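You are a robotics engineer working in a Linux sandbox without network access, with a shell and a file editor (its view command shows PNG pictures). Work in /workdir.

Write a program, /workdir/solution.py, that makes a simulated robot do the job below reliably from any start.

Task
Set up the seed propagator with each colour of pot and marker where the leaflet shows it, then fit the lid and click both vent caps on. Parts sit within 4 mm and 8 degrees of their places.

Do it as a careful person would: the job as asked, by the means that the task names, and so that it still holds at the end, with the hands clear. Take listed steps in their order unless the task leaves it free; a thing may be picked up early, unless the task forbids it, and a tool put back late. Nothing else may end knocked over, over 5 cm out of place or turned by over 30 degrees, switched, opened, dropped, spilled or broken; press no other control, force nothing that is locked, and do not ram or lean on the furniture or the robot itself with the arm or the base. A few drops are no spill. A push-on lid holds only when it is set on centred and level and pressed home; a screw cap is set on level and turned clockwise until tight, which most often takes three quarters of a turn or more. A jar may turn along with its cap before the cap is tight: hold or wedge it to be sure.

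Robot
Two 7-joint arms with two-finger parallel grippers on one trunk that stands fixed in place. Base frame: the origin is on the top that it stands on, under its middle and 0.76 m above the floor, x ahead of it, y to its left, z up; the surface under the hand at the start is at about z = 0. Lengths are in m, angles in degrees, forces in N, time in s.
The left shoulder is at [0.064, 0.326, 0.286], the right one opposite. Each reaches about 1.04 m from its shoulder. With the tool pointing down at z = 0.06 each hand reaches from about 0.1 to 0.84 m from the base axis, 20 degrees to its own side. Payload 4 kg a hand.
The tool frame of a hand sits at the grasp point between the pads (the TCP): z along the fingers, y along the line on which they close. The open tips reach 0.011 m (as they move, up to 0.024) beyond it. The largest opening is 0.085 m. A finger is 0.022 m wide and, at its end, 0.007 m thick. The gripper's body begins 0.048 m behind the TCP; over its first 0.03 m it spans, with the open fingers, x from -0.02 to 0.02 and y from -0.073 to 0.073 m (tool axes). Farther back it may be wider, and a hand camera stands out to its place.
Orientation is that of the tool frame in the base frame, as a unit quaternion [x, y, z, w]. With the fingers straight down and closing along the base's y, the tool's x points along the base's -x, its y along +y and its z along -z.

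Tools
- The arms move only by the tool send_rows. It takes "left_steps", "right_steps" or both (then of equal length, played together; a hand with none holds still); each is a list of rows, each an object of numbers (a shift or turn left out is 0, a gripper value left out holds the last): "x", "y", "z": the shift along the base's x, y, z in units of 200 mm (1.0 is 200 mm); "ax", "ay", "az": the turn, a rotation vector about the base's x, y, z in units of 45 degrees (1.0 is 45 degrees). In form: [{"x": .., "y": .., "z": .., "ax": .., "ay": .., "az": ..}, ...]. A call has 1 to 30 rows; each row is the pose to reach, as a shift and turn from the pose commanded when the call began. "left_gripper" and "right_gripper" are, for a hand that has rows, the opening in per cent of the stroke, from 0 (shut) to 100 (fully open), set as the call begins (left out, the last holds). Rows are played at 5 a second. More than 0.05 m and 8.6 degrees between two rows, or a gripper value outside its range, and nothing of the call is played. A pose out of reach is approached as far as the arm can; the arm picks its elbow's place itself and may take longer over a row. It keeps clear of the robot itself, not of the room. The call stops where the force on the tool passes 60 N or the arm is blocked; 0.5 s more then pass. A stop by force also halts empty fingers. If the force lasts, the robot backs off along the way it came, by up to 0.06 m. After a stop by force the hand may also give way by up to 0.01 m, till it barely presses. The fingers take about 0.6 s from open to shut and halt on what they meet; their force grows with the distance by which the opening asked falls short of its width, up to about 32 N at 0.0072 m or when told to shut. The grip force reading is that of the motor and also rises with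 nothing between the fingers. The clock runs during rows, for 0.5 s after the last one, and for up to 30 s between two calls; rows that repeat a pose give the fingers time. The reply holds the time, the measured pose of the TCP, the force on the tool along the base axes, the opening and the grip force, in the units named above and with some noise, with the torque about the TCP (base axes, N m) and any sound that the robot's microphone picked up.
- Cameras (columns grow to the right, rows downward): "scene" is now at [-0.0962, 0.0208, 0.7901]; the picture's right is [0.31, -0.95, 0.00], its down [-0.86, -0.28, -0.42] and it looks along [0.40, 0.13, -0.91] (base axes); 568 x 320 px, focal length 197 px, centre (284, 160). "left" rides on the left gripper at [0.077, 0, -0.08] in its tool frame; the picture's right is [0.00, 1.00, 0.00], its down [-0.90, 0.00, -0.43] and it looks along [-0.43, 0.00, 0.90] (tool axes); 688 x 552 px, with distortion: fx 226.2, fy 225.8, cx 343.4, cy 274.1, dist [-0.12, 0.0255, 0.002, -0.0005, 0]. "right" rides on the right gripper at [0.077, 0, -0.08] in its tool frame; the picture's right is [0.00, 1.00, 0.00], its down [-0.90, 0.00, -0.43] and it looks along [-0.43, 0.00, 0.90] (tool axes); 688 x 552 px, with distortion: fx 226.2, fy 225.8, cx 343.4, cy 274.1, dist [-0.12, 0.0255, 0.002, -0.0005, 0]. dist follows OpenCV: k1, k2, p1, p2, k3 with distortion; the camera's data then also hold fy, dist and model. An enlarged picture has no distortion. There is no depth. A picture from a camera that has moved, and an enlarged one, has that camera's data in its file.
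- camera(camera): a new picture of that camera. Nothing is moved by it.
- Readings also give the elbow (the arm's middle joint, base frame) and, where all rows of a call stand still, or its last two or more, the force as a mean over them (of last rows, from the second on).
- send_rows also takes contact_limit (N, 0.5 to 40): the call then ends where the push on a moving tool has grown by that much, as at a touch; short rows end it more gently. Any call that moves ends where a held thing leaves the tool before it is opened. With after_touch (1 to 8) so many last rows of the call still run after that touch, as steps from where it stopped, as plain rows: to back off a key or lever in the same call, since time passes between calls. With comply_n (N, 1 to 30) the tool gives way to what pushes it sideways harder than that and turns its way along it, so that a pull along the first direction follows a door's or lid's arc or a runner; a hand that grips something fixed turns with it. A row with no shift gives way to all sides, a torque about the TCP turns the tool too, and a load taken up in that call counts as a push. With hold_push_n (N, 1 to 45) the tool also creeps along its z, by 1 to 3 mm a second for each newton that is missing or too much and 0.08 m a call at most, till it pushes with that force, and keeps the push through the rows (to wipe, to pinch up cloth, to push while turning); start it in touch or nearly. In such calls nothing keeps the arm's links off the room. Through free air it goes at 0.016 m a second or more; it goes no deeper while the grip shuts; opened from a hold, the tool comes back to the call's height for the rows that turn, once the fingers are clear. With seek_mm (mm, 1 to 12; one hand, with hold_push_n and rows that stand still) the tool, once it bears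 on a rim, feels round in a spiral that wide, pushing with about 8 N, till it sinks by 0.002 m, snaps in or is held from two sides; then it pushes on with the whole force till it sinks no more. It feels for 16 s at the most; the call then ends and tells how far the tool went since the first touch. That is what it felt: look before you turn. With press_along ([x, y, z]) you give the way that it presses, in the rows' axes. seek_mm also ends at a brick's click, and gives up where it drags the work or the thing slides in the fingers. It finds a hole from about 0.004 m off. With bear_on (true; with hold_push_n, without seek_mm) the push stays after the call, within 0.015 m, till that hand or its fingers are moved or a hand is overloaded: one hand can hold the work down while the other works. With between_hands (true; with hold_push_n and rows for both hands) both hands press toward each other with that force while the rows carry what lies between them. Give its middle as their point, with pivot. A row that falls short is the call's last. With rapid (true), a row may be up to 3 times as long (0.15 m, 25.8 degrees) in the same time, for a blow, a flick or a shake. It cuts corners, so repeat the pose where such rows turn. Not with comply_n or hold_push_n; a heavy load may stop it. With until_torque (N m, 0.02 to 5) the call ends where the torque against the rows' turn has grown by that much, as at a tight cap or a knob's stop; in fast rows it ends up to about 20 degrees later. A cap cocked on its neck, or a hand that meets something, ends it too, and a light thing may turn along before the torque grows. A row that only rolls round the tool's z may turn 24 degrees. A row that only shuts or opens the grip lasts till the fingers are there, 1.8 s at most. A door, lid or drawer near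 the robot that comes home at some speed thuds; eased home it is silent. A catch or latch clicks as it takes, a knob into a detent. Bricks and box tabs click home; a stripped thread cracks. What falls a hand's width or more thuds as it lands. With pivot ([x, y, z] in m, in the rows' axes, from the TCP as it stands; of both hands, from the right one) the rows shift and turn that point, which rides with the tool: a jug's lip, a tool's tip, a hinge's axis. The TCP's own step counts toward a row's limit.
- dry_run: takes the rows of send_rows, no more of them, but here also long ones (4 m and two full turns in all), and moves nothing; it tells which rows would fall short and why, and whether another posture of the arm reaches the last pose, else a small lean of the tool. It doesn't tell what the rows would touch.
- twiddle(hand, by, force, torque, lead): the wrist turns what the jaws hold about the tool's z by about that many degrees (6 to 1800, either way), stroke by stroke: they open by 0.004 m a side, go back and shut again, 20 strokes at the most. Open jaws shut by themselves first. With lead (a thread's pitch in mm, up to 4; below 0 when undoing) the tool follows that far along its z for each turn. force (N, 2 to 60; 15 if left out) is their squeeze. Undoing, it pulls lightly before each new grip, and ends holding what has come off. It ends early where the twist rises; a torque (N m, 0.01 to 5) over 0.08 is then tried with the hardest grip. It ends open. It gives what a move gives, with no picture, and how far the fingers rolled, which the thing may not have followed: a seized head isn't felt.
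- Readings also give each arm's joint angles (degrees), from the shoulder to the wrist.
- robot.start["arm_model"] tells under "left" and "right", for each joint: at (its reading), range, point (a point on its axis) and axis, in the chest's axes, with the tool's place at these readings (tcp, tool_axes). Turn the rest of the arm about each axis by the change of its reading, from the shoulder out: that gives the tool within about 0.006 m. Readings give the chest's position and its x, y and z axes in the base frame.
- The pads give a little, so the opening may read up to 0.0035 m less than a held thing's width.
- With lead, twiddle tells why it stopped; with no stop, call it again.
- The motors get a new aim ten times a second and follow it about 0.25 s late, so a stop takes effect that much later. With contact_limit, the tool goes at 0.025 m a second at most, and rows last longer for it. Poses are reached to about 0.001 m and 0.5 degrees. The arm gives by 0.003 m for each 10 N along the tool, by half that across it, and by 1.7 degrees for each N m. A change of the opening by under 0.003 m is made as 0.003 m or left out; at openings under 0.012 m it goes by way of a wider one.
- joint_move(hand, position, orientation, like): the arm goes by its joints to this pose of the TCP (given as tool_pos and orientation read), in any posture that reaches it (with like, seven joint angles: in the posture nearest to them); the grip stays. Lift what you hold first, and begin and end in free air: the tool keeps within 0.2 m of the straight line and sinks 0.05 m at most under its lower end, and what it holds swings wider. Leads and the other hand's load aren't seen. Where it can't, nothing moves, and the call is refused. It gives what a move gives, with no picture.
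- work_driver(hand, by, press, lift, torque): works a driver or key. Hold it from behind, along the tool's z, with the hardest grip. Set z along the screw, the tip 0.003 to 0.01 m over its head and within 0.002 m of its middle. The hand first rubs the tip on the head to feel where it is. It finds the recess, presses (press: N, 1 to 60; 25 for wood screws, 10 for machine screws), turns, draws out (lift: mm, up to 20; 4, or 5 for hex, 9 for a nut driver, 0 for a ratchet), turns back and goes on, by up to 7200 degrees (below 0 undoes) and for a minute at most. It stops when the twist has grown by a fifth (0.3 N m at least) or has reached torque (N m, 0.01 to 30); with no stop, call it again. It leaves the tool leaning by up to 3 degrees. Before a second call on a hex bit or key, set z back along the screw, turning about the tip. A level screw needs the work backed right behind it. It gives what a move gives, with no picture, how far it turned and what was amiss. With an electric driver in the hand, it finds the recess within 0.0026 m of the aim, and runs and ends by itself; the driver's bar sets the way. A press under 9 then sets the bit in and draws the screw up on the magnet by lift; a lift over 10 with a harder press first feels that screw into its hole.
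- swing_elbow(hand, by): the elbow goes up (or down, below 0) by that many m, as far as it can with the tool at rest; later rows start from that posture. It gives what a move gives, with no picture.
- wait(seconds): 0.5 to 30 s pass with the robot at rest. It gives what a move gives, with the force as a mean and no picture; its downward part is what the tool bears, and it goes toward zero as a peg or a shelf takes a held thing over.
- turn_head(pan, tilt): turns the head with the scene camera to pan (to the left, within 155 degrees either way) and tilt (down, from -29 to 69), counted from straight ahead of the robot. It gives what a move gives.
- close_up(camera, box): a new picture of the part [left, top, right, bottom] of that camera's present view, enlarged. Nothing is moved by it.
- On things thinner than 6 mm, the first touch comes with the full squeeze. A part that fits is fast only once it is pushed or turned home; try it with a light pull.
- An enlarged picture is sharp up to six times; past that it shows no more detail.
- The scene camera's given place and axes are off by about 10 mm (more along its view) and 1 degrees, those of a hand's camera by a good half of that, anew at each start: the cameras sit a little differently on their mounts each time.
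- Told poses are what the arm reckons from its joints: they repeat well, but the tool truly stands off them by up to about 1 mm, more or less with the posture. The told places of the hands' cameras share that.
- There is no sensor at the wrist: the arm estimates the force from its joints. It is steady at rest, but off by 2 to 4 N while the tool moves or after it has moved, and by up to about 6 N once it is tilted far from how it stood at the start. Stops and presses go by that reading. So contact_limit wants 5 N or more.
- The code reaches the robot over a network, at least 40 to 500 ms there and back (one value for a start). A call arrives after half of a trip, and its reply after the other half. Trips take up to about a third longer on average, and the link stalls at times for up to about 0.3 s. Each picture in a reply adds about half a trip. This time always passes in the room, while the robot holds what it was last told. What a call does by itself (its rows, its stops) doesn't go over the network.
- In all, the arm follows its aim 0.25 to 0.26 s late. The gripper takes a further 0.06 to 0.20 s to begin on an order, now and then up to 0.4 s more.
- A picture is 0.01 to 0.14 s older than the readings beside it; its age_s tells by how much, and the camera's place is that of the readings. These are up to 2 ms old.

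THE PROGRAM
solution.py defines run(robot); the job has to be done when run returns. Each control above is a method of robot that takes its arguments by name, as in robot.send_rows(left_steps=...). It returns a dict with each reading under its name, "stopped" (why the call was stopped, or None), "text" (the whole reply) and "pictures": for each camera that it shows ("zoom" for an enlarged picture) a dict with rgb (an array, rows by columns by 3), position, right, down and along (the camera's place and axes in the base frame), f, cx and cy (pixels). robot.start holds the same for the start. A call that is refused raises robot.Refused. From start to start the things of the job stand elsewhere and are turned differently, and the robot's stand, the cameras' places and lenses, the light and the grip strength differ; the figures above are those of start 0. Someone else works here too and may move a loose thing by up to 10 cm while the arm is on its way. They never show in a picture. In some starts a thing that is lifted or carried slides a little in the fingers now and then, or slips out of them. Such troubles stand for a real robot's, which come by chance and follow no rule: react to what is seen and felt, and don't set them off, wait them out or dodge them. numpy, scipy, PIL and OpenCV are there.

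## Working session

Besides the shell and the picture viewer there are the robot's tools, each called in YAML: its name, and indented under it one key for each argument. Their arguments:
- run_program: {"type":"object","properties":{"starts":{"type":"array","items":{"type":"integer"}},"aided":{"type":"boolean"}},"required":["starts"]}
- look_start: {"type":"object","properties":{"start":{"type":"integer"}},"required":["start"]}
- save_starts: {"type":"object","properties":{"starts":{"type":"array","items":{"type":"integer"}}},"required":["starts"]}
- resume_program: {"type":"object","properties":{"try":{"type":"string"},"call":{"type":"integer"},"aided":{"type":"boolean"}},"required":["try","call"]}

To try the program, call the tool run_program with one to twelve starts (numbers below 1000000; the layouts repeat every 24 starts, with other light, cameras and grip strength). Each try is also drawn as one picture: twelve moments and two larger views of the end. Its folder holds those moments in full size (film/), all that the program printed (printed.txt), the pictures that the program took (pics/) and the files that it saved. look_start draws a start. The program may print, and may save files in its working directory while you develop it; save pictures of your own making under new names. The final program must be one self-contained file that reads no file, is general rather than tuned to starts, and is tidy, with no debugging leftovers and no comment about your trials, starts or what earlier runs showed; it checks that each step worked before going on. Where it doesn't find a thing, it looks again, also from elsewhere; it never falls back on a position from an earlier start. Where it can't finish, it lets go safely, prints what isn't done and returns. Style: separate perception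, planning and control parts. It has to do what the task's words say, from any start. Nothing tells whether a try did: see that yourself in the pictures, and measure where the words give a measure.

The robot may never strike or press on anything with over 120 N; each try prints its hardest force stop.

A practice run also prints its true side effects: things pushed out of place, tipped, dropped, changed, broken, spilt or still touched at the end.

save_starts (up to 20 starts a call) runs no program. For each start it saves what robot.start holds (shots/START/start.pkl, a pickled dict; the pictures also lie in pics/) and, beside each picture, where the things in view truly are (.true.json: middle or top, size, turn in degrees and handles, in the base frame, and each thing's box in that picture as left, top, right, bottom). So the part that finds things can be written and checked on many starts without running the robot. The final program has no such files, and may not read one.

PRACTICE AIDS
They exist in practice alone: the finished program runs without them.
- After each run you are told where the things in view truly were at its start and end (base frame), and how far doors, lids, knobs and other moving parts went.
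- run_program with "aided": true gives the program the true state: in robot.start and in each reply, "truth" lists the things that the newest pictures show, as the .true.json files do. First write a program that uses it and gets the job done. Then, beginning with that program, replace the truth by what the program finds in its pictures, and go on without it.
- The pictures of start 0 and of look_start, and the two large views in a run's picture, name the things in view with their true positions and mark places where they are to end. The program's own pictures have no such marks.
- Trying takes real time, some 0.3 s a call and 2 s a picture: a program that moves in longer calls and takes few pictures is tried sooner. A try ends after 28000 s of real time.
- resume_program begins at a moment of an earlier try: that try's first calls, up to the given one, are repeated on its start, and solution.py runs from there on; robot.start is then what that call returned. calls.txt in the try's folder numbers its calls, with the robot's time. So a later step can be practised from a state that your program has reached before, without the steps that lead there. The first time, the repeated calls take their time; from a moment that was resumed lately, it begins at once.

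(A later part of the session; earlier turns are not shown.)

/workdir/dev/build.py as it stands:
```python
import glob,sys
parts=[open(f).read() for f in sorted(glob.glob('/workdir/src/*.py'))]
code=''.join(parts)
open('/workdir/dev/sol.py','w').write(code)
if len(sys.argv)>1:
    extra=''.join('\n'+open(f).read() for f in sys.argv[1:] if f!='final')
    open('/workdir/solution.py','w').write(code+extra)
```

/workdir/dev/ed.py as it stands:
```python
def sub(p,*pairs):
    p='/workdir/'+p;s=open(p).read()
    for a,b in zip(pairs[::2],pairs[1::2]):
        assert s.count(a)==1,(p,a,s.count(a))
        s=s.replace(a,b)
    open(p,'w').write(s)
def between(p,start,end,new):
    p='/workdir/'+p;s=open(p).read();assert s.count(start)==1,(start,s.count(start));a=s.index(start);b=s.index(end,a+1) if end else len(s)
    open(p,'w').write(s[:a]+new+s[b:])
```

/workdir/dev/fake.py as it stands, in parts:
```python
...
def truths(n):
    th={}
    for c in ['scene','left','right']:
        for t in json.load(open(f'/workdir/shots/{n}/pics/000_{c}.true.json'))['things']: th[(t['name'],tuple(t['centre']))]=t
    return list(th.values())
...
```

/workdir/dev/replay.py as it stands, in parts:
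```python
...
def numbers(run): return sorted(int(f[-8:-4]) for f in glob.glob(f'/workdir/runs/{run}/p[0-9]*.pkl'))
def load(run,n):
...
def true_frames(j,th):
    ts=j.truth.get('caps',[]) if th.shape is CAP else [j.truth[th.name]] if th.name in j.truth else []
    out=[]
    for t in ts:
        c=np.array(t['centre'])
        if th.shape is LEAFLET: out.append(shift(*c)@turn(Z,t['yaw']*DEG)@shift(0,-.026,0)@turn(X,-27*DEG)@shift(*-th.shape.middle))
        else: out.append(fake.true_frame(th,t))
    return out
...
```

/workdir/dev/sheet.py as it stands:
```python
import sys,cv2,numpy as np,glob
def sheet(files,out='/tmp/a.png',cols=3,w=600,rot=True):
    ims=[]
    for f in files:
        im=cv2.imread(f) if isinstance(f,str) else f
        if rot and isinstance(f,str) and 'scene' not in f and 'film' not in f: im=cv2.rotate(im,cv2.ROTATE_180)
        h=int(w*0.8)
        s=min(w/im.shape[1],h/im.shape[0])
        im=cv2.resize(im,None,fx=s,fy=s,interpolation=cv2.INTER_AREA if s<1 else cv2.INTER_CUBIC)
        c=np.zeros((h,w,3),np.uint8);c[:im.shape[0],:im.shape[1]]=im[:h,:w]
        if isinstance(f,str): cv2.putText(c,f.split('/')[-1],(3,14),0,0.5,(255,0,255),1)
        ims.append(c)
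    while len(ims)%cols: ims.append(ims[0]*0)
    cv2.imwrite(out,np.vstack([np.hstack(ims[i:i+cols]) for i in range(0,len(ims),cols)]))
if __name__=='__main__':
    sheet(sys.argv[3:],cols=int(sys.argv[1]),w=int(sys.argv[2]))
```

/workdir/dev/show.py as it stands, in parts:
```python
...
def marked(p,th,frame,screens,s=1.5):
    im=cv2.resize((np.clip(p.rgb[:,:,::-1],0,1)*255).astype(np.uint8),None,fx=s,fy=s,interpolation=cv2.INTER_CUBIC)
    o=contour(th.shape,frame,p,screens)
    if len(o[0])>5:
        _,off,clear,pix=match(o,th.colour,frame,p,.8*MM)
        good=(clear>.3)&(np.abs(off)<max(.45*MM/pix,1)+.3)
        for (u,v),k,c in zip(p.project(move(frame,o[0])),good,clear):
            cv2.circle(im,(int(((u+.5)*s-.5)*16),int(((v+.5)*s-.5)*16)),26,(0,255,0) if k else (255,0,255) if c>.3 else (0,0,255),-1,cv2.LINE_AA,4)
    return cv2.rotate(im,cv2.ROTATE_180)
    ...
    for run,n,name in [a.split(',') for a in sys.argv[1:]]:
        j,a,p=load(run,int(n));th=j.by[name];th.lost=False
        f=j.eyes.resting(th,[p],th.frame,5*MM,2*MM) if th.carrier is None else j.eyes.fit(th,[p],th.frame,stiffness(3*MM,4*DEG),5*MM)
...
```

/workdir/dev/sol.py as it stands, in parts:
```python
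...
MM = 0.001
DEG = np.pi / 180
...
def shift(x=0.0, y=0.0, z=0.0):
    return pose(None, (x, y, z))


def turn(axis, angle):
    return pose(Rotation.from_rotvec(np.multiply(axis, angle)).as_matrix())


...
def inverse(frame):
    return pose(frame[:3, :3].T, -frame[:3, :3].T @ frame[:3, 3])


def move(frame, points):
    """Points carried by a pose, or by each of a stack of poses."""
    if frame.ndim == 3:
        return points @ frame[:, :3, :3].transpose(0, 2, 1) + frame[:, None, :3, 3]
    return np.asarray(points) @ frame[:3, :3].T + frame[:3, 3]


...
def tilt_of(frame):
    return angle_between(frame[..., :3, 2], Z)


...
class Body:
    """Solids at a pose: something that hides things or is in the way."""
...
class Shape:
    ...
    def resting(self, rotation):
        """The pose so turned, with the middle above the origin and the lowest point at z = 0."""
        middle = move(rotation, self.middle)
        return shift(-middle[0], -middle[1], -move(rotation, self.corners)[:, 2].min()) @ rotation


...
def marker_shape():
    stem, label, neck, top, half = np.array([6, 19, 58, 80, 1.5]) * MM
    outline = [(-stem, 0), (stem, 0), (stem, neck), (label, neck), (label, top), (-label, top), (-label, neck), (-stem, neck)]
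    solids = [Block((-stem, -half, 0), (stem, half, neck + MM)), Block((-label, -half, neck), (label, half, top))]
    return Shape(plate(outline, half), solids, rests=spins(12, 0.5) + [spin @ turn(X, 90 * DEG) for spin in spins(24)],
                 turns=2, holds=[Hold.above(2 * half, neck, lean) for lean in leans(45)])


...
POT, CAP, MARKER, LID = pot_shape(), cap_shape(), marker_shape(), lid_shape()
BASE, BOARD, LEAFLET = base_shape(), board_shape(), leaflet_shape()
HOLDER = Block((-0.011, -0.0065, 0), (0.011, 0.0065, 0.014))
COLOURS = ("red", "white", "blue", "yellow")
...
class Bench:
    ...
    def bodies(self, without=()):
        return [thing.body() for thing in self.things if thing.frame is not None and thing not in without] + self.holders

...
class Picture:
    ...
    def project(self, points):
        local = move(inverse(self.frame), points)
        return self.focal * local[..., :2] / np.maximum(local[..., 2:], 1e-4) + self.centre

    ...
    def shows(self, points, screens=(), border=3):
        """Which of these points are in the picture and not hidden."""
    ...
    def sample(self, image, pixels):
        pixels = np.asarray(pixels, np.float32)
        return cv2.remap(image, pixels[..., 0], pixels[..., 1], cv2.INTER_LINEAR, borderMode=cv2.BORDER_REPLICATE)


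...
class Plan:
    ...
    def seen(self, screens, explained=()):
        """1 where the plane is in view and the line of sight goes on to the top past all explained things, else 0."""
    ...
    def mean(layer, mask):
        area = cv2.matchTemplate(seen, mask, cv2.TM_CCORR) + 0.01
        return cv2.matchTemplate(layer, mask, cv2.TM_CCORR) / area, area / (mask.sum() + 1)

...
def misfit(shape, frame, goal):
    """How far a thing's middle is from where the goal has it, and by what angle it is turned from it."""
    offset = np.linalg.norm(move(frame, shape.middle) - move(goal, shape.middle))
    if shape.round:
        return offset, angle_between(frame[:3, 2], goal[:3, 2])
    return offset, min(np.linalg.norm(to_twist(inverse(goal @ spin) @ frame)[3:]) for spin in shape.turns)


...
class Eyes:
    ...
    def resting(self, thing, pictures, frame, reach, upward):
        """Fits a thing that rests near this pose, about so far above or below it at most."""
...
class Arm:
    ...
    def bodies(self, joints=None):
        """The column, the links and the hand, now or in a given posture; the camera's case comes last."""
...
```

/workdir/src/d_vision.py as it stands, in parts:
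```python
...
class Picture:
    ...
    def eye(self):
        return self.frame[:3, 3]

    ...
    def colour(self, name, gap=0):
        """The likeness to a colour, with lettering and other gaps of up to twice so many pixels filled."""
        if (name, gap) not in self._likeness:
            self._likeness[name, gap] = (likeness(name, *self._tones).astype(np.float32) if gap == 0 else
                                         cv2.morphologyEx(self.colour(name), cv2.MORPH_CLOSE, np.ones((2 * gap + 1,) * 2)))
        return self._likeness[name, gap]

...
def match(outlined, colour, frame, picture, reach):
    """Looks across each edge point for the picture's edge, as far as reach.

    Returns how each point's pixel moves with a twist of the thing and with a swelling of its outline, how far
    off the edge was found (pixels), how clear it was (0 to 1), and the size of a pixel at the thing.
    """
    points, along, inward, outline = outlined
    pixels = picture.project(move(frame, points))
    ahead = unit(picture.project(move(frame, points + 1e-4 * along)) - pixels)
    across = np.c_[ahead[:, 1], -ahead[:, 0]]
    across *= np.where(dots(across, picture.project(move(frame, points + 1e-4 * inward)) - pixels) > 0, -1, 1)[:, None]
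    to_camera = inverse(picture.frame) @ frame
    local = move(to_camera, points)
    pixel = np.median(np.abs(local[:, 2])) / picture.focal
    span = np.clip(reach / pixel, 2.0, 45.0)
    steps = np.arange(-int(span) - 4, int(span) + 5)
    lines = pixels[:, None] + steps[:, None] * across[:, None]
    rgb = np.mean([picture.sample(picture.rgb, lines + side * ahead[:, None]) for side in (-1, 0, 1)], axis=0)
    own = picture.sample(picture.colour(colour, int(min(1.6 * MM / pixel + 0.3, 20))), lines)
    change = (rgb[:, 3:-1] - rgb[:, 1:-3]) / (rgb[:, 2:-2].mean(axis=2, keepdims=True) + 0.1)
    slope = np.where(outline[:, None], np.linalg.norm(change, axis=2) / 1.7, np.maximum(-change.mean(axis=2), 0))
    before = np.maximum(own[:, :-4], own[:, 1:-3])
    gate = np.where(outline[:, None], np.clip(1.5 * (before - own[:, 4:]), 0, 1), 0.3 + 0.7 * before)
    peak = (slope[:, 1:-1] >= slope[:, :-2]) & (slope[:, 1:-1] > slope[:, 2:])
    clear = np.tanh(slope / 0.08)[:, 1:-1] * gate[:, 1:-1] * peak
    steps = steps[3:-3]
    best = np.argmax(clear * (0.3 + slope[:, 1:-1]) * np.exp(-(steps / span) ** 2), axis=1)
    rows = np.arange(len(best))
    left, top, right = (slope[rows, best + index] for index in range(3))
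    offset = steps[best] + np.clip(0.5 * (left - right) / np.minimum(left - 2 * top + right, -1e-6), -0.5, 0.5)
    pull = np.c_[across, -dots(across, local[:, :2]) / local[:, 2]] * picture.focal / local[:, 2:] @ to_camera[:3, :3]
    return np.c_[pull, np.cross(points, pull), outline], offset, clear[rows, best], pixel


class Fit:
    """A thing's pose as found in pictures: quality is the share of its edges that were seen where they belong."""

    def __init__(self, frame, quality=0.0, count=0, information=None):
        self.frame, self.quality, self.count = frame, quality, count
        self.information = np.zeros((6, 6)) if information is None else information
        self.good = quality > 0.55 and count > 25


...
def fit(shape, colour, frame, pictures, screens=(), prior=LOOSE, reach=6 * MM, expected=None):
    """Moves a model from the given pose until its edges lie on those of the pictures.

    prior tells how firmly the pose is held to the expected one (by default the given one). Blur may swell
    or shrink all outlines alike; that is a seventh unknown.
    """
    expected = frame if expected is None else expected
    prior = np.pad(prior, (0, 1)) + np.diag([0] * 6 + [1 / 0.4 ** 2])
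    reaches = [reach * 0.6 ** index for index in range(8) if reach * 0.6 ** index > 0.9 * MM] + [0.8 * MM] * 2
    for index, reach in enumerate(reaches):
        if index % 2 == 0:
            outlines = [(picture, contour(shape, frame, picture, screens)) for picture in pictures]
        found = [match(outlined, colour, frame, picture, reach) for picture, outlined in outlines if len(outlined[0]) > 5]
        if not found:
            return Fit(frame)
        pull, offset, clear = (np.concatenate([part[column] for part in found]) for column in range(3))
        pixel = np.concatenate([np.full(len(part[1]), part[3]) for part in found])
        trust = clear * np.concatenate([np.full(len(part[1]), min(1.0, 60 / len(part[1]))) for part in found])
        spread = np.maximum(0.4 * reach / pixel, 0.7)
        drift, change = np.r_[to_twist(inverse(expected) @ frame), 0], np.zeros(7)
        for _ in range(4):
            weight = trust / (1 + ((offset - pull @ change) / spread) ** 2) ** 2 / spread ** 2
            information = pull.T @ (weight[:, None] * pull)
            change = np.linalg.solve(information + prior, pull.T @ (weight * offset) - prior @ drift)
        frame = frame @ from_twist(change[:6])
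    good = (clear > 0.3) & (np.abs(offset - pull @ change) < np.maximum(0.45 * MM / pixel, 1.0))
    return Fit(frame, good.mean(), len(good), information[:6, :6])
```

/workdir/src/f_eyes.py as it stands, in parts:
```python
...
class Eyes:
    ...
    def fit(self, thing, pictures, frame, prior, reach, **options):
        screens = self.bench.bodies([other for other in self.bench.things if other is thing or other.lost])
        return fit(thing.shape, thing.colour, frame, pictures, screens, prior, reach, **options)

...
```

View /tmp/a.png

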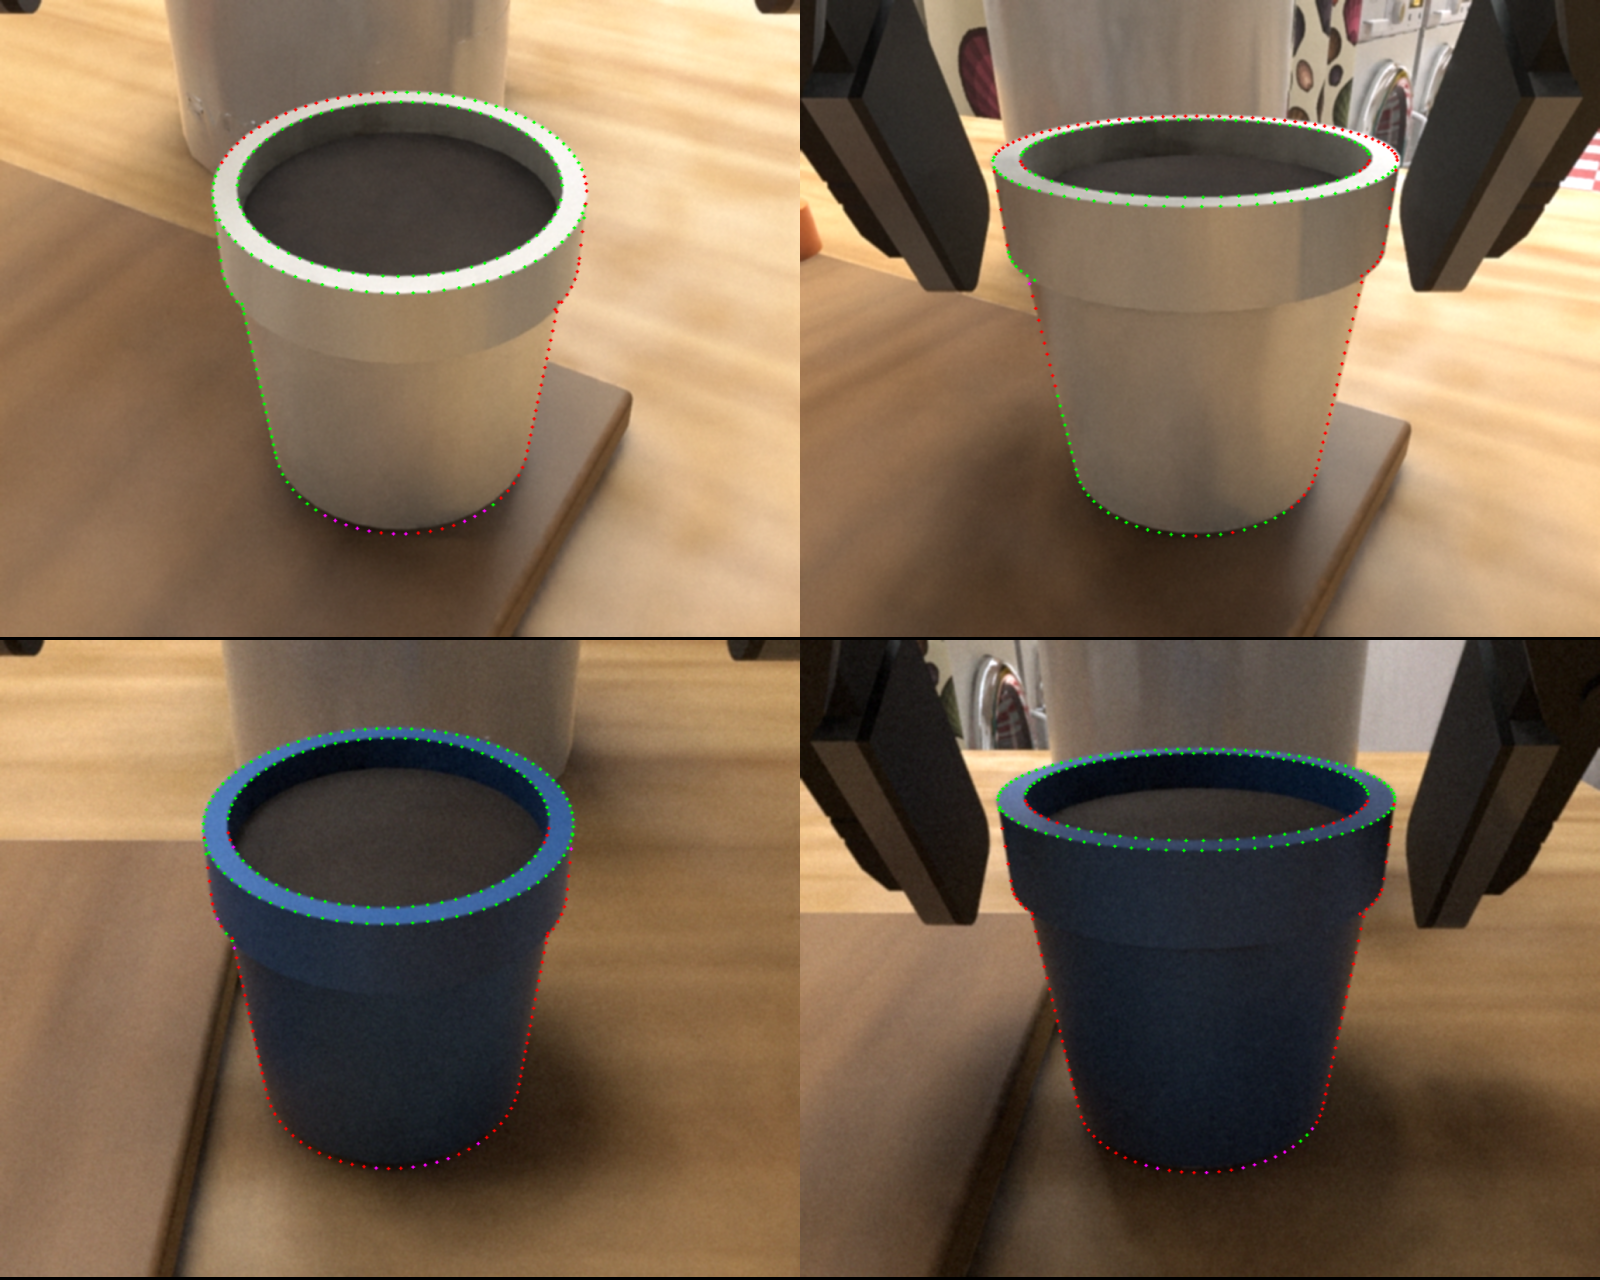

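```bash
cd /workdir; cat > dev/t_fit.py <<'E'
"""fits from disturbed poses on stored zooms: right/wrong acceptance"""
import sys;sys.path.insert(0,'/workdir/dev')
from replay import *
import collections,time
from multiprocessing import Pool
def work(run):
    out=[];rng=np.random.default_rng(0);ns=numbers(run)
    for n in ns:
        j,a,p=load(run,n)
        if j.wide or n<25: continue
        b=j.bench
        for th in b.parts+[b.base]:
            if th.carrier is not None: continue
            Ts=true_frames(j,th)
            if not Ts: continue
            if th.shape is CAP: Ts=[min(Ts,key=lambda T:np.linalg.norm(p.project(move(T,CAP.middle))-p.centre))] if th is b.caps[0] else []
            for T in Ts:
                if tilt_of(T)>3*DEG: continue
                if th.shape is BASE: T=T
                mid=move(T,th.shape.middle);px=p.project(mid)
                if np.linalg.norm((px-p.size/2)/p.size)>.25 or np.linalg.norm(mid-p.eye)>.5: continue
                ex=[o for o in b.things if o is th or o.lost or (o.shape is CAP and th.shape is CAP)]
                if p.shows(move(T,th.shape.surface)+.002*Z,b.bodies(ex+b.boards)).mean()<.4: continue
                if th.shape is CAP:
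                    for c in b.caps: c.lost=True
                for d in (4,15,40,'colour'):
                    col=th.colour
                    if d=='colour':
                        if th.shape not in (POT,MARKER): continue
                        th.colour=rng.choice([c for c in COLOURS if c!=col]);G=T
                    else:
                        an=rng.uniform(0,7);G=shift(d*MM*np.cos(an),d*MM*np.sin(an),0)@T@turn(Z,rng.normal()*d*.3*DEG)
                    f=j.eyes.resting(th,[p],G,8*MM,2*MM);th.colour=col
                    o,t=misfit(th.shape,f.frame,T)
                    ok=o<5*MM and t<6*DEG and d!='colour'
                    out.append((th.name.split()[-1] if th.shape is not CAP else 'cap',d,ok,f.good,f.quality,f"{run},{n},{th.name} d{d} off {o/MM:.1f} {t/DEG:.0f} q {f.quality:.2f} n {f.count} tint {getattr(f,'tint',0):.2f}"))
    return out
if __name__=='__main__':
    runs=[r.split('/')[-1] for x in sys.argv[1:] for r in sorted(glob.glob(f'/workdir/runs/{x}*'))]
    res=sum(Pool(2).map(work,runs,1),[])
    st=collections.defaultdict(list)
    for r in res:
        st[r[0]].append(r)
        if (r[1]==4 and not(r[2] and r[3])) or (r[3] and not r[2]): print('WRONG' if r[3] else 'miss ',r[5])
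    for k,v in st.items():
        print(k,'near ok %.2f'%np.mean([r[2] and r[3] for r in v if r[1]==4]),len(v),'right q',np.round(np.percentile([r[4] for r in v if r[2]],[1,5,25,50]),2).tolist(),'wrong q',np.round(np.percentile([r[4] for r in v if not r[2] and r[1]!='colour'] or [0],[50,90,97,100]),2).tolist(),'accepted wrong',sum(r[3] and not r[2] for r in v))
E
time python3 dev/t_fit.py 011 | tail -50
```

```text
miss  011_start29,51,yellow marker d4 off 2.9 6 q 0.43 n 150 tint 0.00
miss  011_start29,55,red marker d4 off 3.7 4 q 0.54 n 136 tint 0.00
miss  011_start29,55,yellow marker d4 off 2.5 5 q 0.48 n 140 tint 0.00
miss  011_start29,56,red marker d4 off 4.1 2 q 0.54 n 134 tint 0.00
WRONG 011_start29,57,red marker d4 off 3.1 7 q 0.58 n 136 tint 0.00
miss  011_start29,58,white marker d4 off 7.2 2 q 0.20 n 149 tint 0.00
miss  011_start29,59,white marker d4 off 5.6 0 q 0.17 n 149 tint 0.00
miss  011_start29,61,blue marker d4 off 3.6 4 q 0.40 n 139 tint 0.00
miss  011_start29,62,blue marker d4 off 2.3 2 q 0.53 n 139 tint 0.00
WRONG 011_start29,63,red marker d4 off 3.2 6 q 0.57 n 136 tint 0.00
miss  011_start29,63,yellow marker d4 off 3.7 7 q 0.45 n 150 tint 0.00
miss  011_start29,64,red marker d4 off 3.8 2 q 0.52 n 136 tint 0.00
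miss  011_start29,64,yellow marker d4 off 3.1 6 q 0.40 n 150 tint 0.00
miss  011_start29,65,yellow marker d4 off 2.2 4 q 0.46 n 150 tint 0.00
miss  011_start29,66,yellow marker d4 off 2.7 5 q 0.42 n 150 tint 0.00
WRONG 011_start36,25,base d4 off 9.6 0 q 0.93 n 772 tint 0.00
WRONG 011_start36,29,base d4 off 9.4 0 q 0.93 n 770 tint 0.00
miss  011_start36,33,base d4 off 5.4 0 q 0.26 n 795 tint 0.00
WRONG 011_start36,36,base d4 off 9.1 0 q 0.78 n 767 tint 0.00
WRONG 011_start36,38,base d4 off 6.9 0 q 0.94 n 772 tint 0.00
WRONG 011_start36,40,base d4 off 6.2 0 q 0.90 n 778 tint 0.00
WRONG 011_start36,40,base d15 off 6.2 0 q 0.90 n 778 tint 0.00
miss  011_start36,50,red marker d4 off 3.1 2 q 0.49 n 150 tint 0.00
miss  011_start36,51,red marker d4 off 3.2 2 q 0.49 n 150 tint 0.00
miss  011_start36,52,red marker d4 off 6.1 3 q 0.41 n 150 tint 0.00
WRONG 011_start36,52,yellow marker d4 off 12.1 1 q 0.86 n 58 tint 0.00
miss  011_start36,53,white marker d4 off 8.8 4 q 0.22 n 148 tint 0.00
miss  011_start36,54,white marker d4 off 5.0 0 q 0.29 n 149 tint 0.00
miss  011_start36,55,blue marker d4 off 2.0 2 q 0.47 n 150 tint 0.00
miss  011_start36,56,red marker d4 off 3.2 1 q 0.53 n 150 tint 0.00
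miss  011_start36,56,blue marker d4 off 2.3 2 q 0.45 n 150 tint 0.00
miss  011_start36,57,white marker d4 off 5.6 2 q 0.28 n 148 tint 0.00
miss  011_start36,58,white marker d4 off 6.4 3 q 0.28 n 148 tint 0.00
WRONG 011_start36,58,yellow marker d4 off 12.0 1 q 0.90 n 58 tint 0.00
miss  011_start36,59,red marker d4 off 3.2 1 q 0.51 n 150 tint 0.00
miss  011_start36,62,red marker d4 off 3.3 2 q 0.49 n 150 tint 0.00
miss  011_start36,63,white marker d4 off 10.2 4 q 0.22 n 148 tint 0.00
miss  011_start36,64,white marker d4 off 5.5 2 q 0.30 n 148 tint 0.00
WRONG 011_start36,64,yellow marker d4 off 12.2 0 q 0.90 n 58 tint 0.00
miss  011_start36,65,blue marker d4 off 2.0 2 q 0.47 n 150 tint 0.00
miss  011_start36,66,red marker d4 off 3.4 2 q 0.51 n 150 tint 0.00
miss  011_start36,66,blue marker d4 off 2.1 2 q 0.46 n 150 tint 0.00
miss  011_start36,67,white marker d4 off 5.2 1 q 0.32 n 148 tint 0.00
miss  011_start36,68,white marker d4 off 5.9 2 q 0.29 n 148 tint 0.00
miss  011_start36,165,white pot d4 off 1.3 0 q 0.49 n 175 tint 0.00
base near ok 0.43 69 right q [0.49, 0.54, 0.85, 0.91] wrong q [0.13, 0.93, 0.95, 0.97] accepted wrong 14
pot near ok 0.86 264 right q [0.49, 0.51, 0.68, 0.81] wrong q [0.03, 0.11, 0.16, 0.23] accepted wrong 0
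marker near ok 0.29 420 right q [0.31, 0.37, 0.44, 0.53] wrong q [0.11, 0.38, 0.45, 0.9] accepted wrong 6
cap near ok 1.00 15 right q [0.95, 0.96, 0.99, 0.99] wrong q [0.05, 0.11, 0.17, 0.2] accepted wrong 0
lid near ok 1.00 6 right q [0.83, 0.83, 0.83, 0.83] wrong q [0.12, 0.3, 0.33, 0.34] accepted wrong 0
real	0m22.055s
user	0m35.003s
sys	0m0.576s
```

```bash
cd /workdir; sed -i 's/th=j.by\[name\];th.lost=False/th=j.by[name];th.lost=False\n        if th.frame is None: th.frame=true_frames(j,th)[0]/' dev/show.py; python3 dev/show.py "011_start36,56,red marker" "011_start36,56,blue marker" "011_start36,57,white marker" "011_start29,55,yellow marker"
```

```text
011_start36 56 red marker 0.53 150 [409.1 190.2  49.7] 0.0 [0.412, 0.189, 0.05]
011_start36 56 blue marker 0.46 150 [411.  251.5  49.1] 0.0 [0.413, 0.251, 0.05]
011_start36 57 white marker 0.28 148 [405.1  68.7  50.7] 0.0 [0.409, 0.065, 0.05]
011_start29 55 yellow marker 0.48 140 [397.7 333.9  48.7] 0.0 [0.4, 0.334, 0.05]
```

View /tmp/a.png

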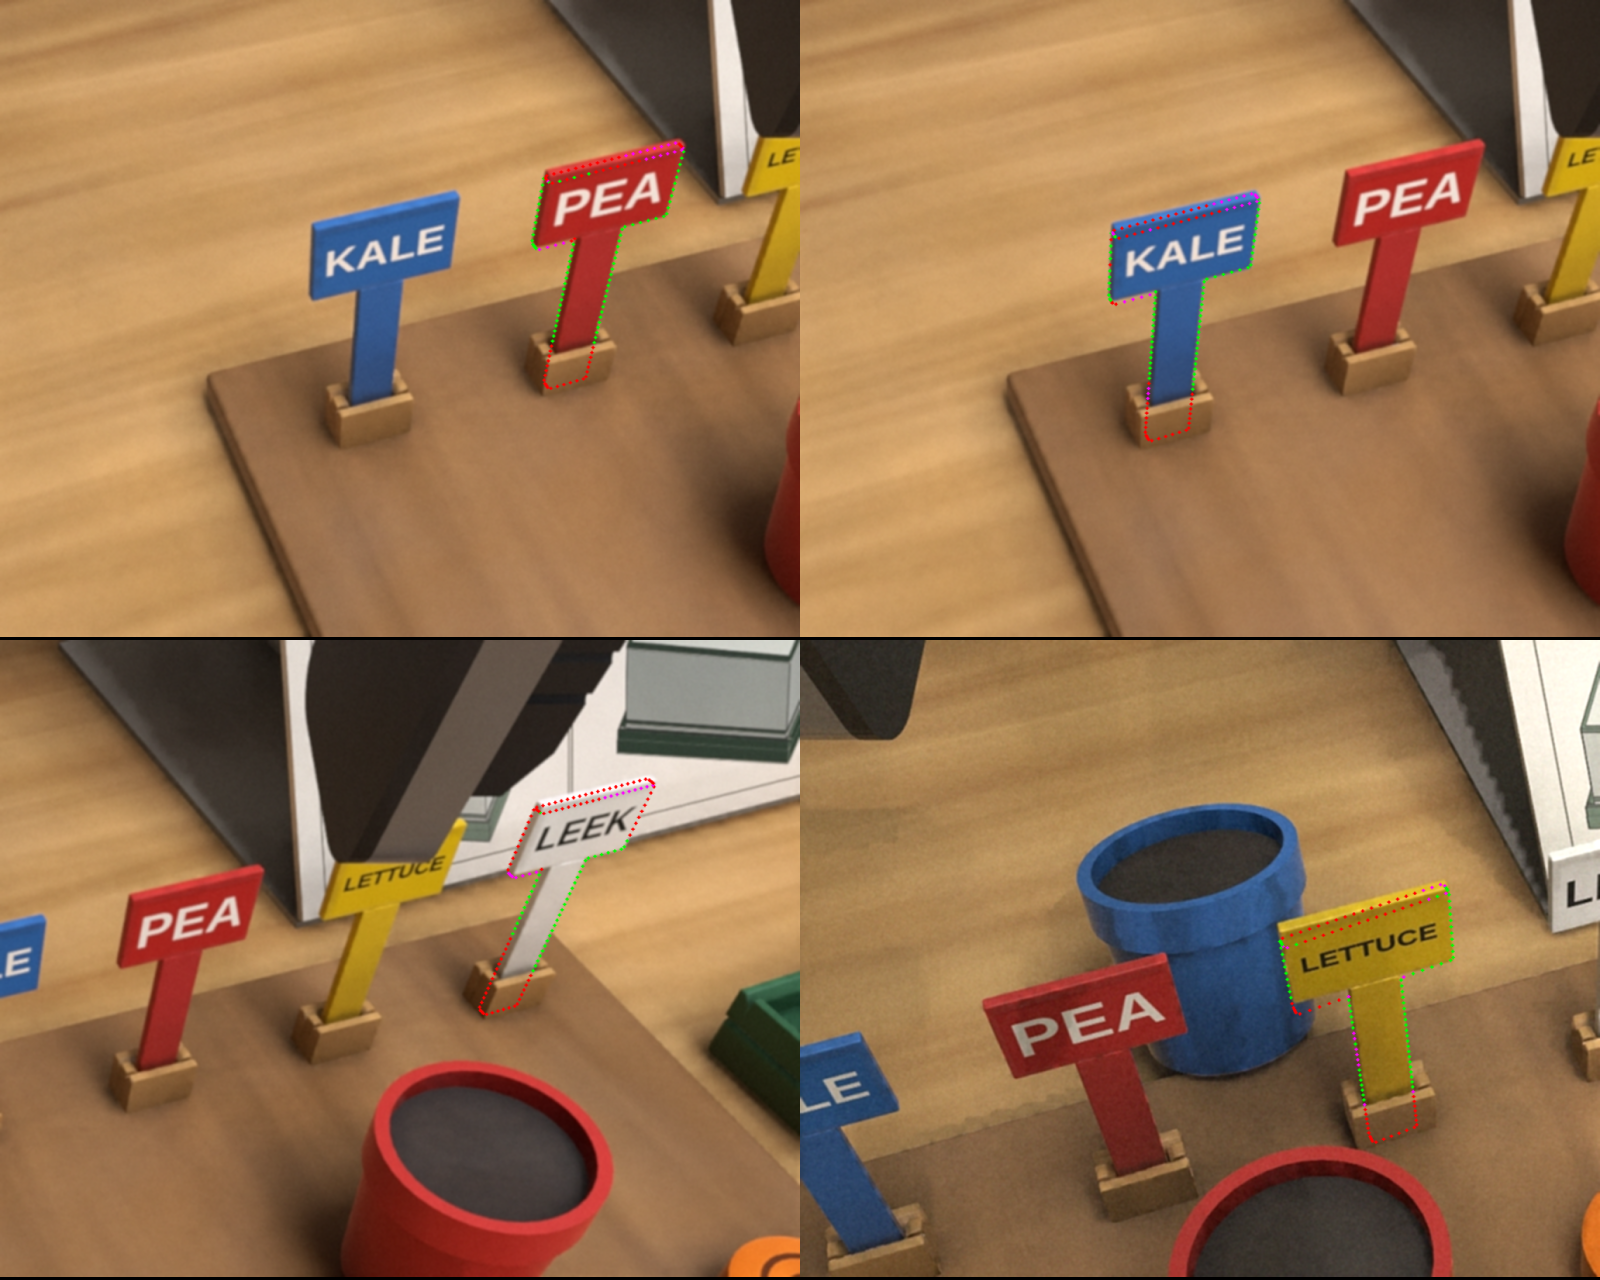

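```bash
cd /workdir; python3 - <<'E'
import sys;sys.path.insert(0,'dev')
import fake,collections
d=collections.defaultdict(set)
for k in range(24):
    for t in fake.truths(k):
        if not t.get('tilt'): d[t['name']].add(tuple(t.get('size',())))
for k,v in d.items(): print(k,sorted(v)[:8])
print([t for t in fake.truths(12) if 'marker' in t['name']][:2])
E
cat > /tmp/m.py <<'E'
import sys;sys.path.insert(0,'/workdir/dev')
from replay import *
from sheet import sheet
ims=[]
for run,n,name in [a.split(',') for a in sys.argv[1:]]:
    j,a,p=load(run,int(n));th=j.by[name];T=true_frames(j,th)[0]
    e=move(inverse(T),p.eye)
    xs,zs=np.meshgrid(np.arange(-30,30,.1),np.arange(95,-5,-.1))
    im=p.sample(p.rgb,p.project(move(T,np.dstack([xs,0*xs+1.5*np.sign(e[1]),zs])*MM)))
    im=(np.clip(im[:,:,::-1],0,1)*255).astype(np.uint8).copy()
    for z in (0,14,58,80): cv2.line(im,(0,int((95-z)*10)),(600,int((95-z)*10)),(0,255,0),1)
    for x in (-19,-6,6,19): cv2.line(im,(int((x+30)*10),0),(int((x+30)*10),1000),(0,255,0),1)
    ims.append(im)
cv2.imwrite('/tmp/a.png',np.hstack(ims))
E
python3 /tmp/m.py "011_start36,56,red marker" "011_start36,56,blue marker" "011_start29,55,yellow marker"
```

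```text
propagator base [(0.204, 0.25, 0.034)]
yellow seed pot [(0.056, 0.056, 0.054)]
lettuce plant marker [(0.038, 0.003, 0.08)]
blue seed pot [(0.056, 0.056, 0.054)]
kale plant marker [(0.038, 0.003, 0.08)]
white seed pot [(0.056, 0.056, 0.054)]
leek plant marker [(0.038, 0.003, 0.08)]
red seed pot [(0.056, 0.056, 0.054)]
pea plant marker [(0.038, 0.003, 0.08)]
propagator lid [(0.19, 0.236, 0.127)]
vent cap [(0.038, 0.038, 0.016)]
marigold drawer [()]
sorrel drawer [()]
cosmos drawer [()]
fennel drawer [()]
leaflet [(0.42, 0.193, 0.265)]
seed pot board [(0.26, 0.3, 0.024)]
lid board [(0.26, 0.3, 0.01)]
[{'name': 'lettuce plant marker', 'centre': [0.411, 0.127, 0.05], 'size': [0.038, 0.003, 0.08], 'yaw': -91.0, 'tilt': 0, 'foot_top_z': [0.01, 0.09], 'box': [585, 203, 650, 211]}, {'name': 'kale plant marker', 'centre': [0.413, 0.251, 0.05], 'size': [0.038, 0.003, 0.08], 'yaw': -91.0, 'tilt': 0, 'foot_top_z': [0.01, 0.09], 'box': [652, 200, 773, 214]}]
```

View /tmp/a.png

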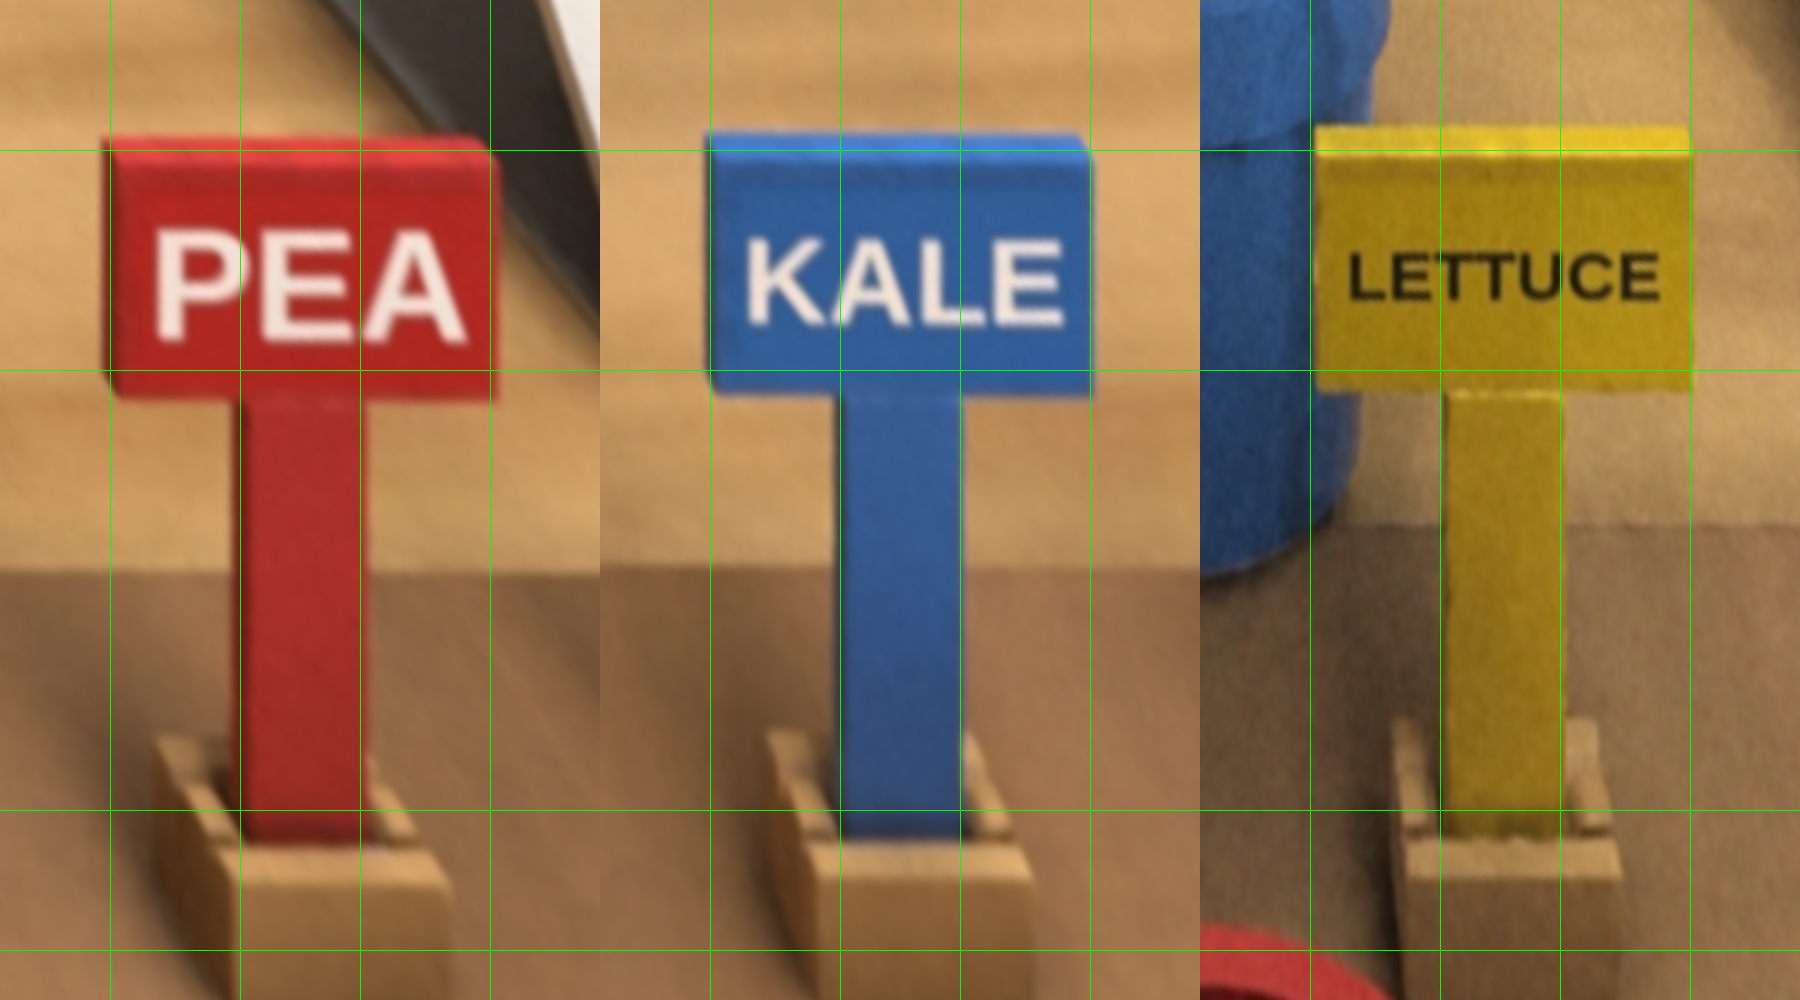

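```bash
cd /workdir; python3 - <<'E'
import sys;sys.path.insert(0,'dev')
from ed import *
sub('src/d_vision.py',
'''    Returns how each point's pixel moves with a twist of the thing and with a swelling of its outline, how far
    off the edge was found (pixels), how clear it was (0 to 1), and the size of a pixel at the thing.
''','''    Returns for each point how its pixel moves with a twist of the thing and with a swelling of its outline,
    how far off the edge was found (pixels), how sharp it is and how well its sides' colours suit (both 0 to 1),
    and the size of a pixel at the thing.
''',
'''    gate = np.where(outline[:, None], np.clip(1.5 * (before - own[:, 4:]), 0, 1), 0.3 + 0.7 * before)
    peak = (slope[:, 1:-1] >= slope[:, :-2]) & (slope[:, 1:-1] > slope[:, 2:])
    clear = np.tanh(slope / 0.08)[:, 1:-1] * gate[:, 1:-1] * peak
    steps = steps[3:-3]
    best = np.argmax(clear * (0.3 + slope[:, 1:-1]) * np.exp(-(steps / span) ** 2), axis=1)
''','''    tint = np.where(outline[:, None], np.clip(1.5 * (before - own[:, 4:]), 0, 1), before)[:, 1:-1]
    peak = (slope[:, 1:-1] >= slope[:, :-2]) & (slope[:, 1:-1] > slope[:, 2:])
    sharp = np.tanh(slope / 0.08)[:, 1:-1] * peak
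    steps = steps[3:-3]
    best = np.argmax(sharp * (0.1 + tint) * (0.3 + slope[:, 1:-1]) * np.exp(-(steps / span) ** 2), axis=1)
''',
'''offset, clear[rows, best], pixel
''','''offset, sharp[rows, best], tint[rows, best], np.full(len(rows), pixel)
''',
'''    """A thing's pose as found in pictures: quality is the share of its edges that were seen where they belong."""

    def __init__(self, frame, quality=0.0, count=0, information=None):
        self.frame, self.quality, self.count = frame, quality, count
''','''    """A thing's pose as found in pictures.

    Of the count of edge points that should show, quality is the share seen where they belong, and tint
    is the share seen there in the thing's colour.
    """

    def __init__(self, frame, quality=0.0, tint=0.0, count=0, information=None):
        self.frame, self.quality, self.tint, self.count = frame, quality, tint, count
''',
"self.good = quality > 0.55 and count > 25","self.good = quality > 0.55 and tint > 0.25 and count > 25",
'''        pull, offset, clear = (np.concatenate([part[column] for part in found]) for column in range(3))
        pixel = np.concatenate([np.full(len(part[1]), part[3]) for part in found])
        trust = clear * np.concatenate(''','''        pull, offset, sharp, tint, pixel = (np.concatenate(column) for column in zip(*found))
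        trust = sharp * (0.3 + 0.7 * tint) * np.concatenate(''',
'''    good = (clear > 0.3) & (np.abs(offset - pull @ change) < np.maximum(0.45 * MM / pixel, 1.0))
    return Fit(frame, good.mean(), len(good), information[:6, :6])''',
'''    seen = (sharp * (0.6 + 0.4 * tint) > 0.3) & (np.abs(offset - pull @ change) < np.maximum(0.45 * MM / pixel, 1.0))
    return Fit(frame, seen.mean(), (seen * tint).mean(), len(seen), information[:6, :6])''')
sub('src/f_eyes.py','''        return fit(thing.shape''','''        if thing.shape is MARKER and thing.carrier not in self.machine.arms and tilt_of(frame) < 20 * DEG:
            screens.append(Body("holder", frame, [HOLDER]))
        return fit(thing.shape''')
sub('src/b_shapes.py','[6, 19, 58, 80, 1.5]','[6, 19, float(__import__("os").environ.get("NECK",56)), 80, 1.5]')
sub('dev/show.py','_,off,clear,pix=match(o,th.colour,frame,p,.8*MM)','_,off,sharp,tint,pix=match(o,th.colour,frame,p,.8*MM);clear=sharp*(.6+.4*tint);pix=pix[0]')
sub('dev/t_fit.py','if j.wide or n<25: continue','if j.wide or any(np.allclose(j.eyes.mounts[a],np.eye(4)) for a in [a]): continue')
E
python3 dev/build.py; for k in 55.5 56 56.5 57 58; do echo $k; NECK=$k python3 dev/t_fit.py 011 | grep "^marker"; done;  python3 dev/t_fit.py 011 | tail -42
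```

```text
55.5
marker near ok 0.70 420 right q [0.5, 0.52, 0.62, 0.67] wrong q [0.31, 0.52, 0.63, 0.8] accepted wrong 22
56
marker near ok 0.70 420 right q [0.5, 0.52, 0.62, 0.67] wrong q [0.31, 0.52, 0.63, 0.8] accepted wrong 22
56.5
marker near ok 0.70 420 right q [0.5, 0.52, 0.62, 0.67] wrong q [0.31, 0.52, 0.63, 0.8] accepted wrong 22
57
marker near ok 0.70 420 right q [0.5, 0.52, 0.62, 0.67] wrong q [0.31, 0.52, 0.63, 0.8] accepted wrong 22
58
marker near ok 0.70 420 right q [0.5, 0.52, 0.62, 0.67] wrong q [0.31, 0.52, 0.63, 0.8] accepted wrong 22
WRONG 011_start25,41,white marker d4 off 7.4 1 q 0.61 n 122 tint 0.27
WRONG 011_start25,45,yellow marker d4 off 5.2 2 q 0.63 n 114 tint 0.57
WRONG 011_start25,46,white marker d4 off 5.4 1 q 0.61 n 122 tint 0.36
WRONG 011_start25,47,white marker d4 off 5.4 1 q 0.62 n 122 tint 0.36
WRONG 011_start25,48,yellow marker d4 off 5.9 2 q 0.67 n 116 tint 0.53
miss  011_start25,49,blue marker d4 off 2.1 4 q 0.53 n 103 tint 0.35
miss  011_start25,50,blue marker d4 off 1.9 3 q 0.54 n 103 tint 0.39
WRONG 011_start25,51,white marker d4 off 7.6 1 q 0.61 n 122 tint 0.28
WRONG 011_start25,51,yellow marker d15 off 5.2 2 q 0.63 n 113 tint 0.58
WRONG 011_start25,52,yellow marker d4 off 6.1 2 q 0.64 n 115 tint 0.52
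WRONG 011_start25,53,yellow marker d4 off 5.6 2 q 0.65 n 115 tint 0.51
WRONG 011_start25,58,white marker d4 off 6.1 1 q 0.80 n 124 tint 0.44
WRONG 011_start25,60,white marker d4 off 5.2 1 q 0.61 n 122 tint 0.36
WRONG 011_start25,60,yellow marker d4 off 5.3 2 q 0.66 n 115 tint 0.55
miss  011_start25,61,blue marker d4 off 1.9 3 q 0.54 n 104 tint 0.35
miss  011_start25,71,white marker d4 off 2.5 4 q 0.53 n 123 tint 0.46
miss  011_start25,74,white marker d4 off 1.9 3 q 0.51 n 123 tint 0.43
miss  011_start25,75,white marker d4 off 2.6 4 q 0.51 n 125 tint 0.45
WRONG 011_start29,50,yellow marker d4 off 3.6 6 q 0.60 n 124 tint 0.47
miss  011_start29,59,white marker d4 off 3.9 4 q 0.38 n 125 tint 0.23
miss  011_start29,61,blue marker d4 off 3.7 4 q 0.52 n 123 tint 0.42
WRONG 011_start29,61,blue marker dcolour off 2.7 0 q 0.61 n 124 tint 0.36
WRONG 011_start36,25,base d4 off 9.6 0 q 0.93 n 772 tint 0.93
WRONG 011_start36,29,base d4 off 9.4 0 q 0.93 n 770 tint 0.93
miss  011_start36,33,base d4 off 5.4 0 q 0.26 n 795 tint 0.25
WRONG 011_start36,36,base d4 off 9.1 0 q 0.80 n 767 tint 0.78
WRONG 011_start36,38,base d4 off 6.9 0 q 0.94 n 772 tint 0.92
WRONG 011_start36,40,base d4 off 6.2 0 q 0.95 n 778 tint 0.89
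WRONG 011_start36,40,base d15 off 6.2 0 q 0.95 n 778 tint 0.89
miss  011_start36,53,white marker d4 off 6.3 1 q 0.62 n 123 tint 0.25
miss  011_start36,54,white marker d4 off 6.7 2 q 0.62 n 123 tint 0.25
WRONG 011_start36,57,white marker d4 off 6.5 1 q 0.63 n 123 tint 0.26
WRONG 011_start36,58,white marker d4 off 6.1 1 q 0.62 n 123 tint 0.31
WRONG 011_start36,63,white marker d4 off 6.5 1 q 0.61 n 123 tint 0.25
WRONG 011_start36,64,white marker d4 off 6.3 1 q 0.63 n 123 tint 0.29
WRONG 011_start36,67,white marker d4 off 6.3 1 q 0.61 n 123 tint 0.29
WRONG 011_start36,68,white marker d4 off 7.1 1 q 0.62 n 123 tint 0.26
base near ok 0.43 69 right q [0.88, 0.89, 0.9, 0.91] wrong q [0.17, 0.94, 0.95, 0.97] accepted wrong 14
pot near ok 1.00 264 right q [0.23, 0.51, 0.91, 0.92] wrong q [0.13, 0.25, 0.3, 0.51] accepted wrong 2
marker near ok 0.70 420 right q [0.5, 0.52, 0.62, 0.67] wrong q [0.31, 0.52, 0.63, 0.8] accepted wrong 22
cap near ok 1.00 15 right q [0.95, 0.96, 0.99, 0.99] wrong q [0.13, 0.18, 0.32, 0.38] accepted wrong 0
lid near ok 1.00 6 right q [0.86, 0.86, 0.87, 0.87] wrong q [0.13, 0.29, 0.34, 0.36] accepted wrong 0Traceback (most recent call last):
  File "<stdin>", line 49, in <module>
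  File "/workdir/dev/ed.py", line 4, in sub
    assert s.count(a)==1,(p,a,s.count(a))
           ^^^^^^^^^^^^^
AssertionError: ('/workdir/src/b_shapes.py', '[6, 19, 58, 80, 1.5]', 0)
```

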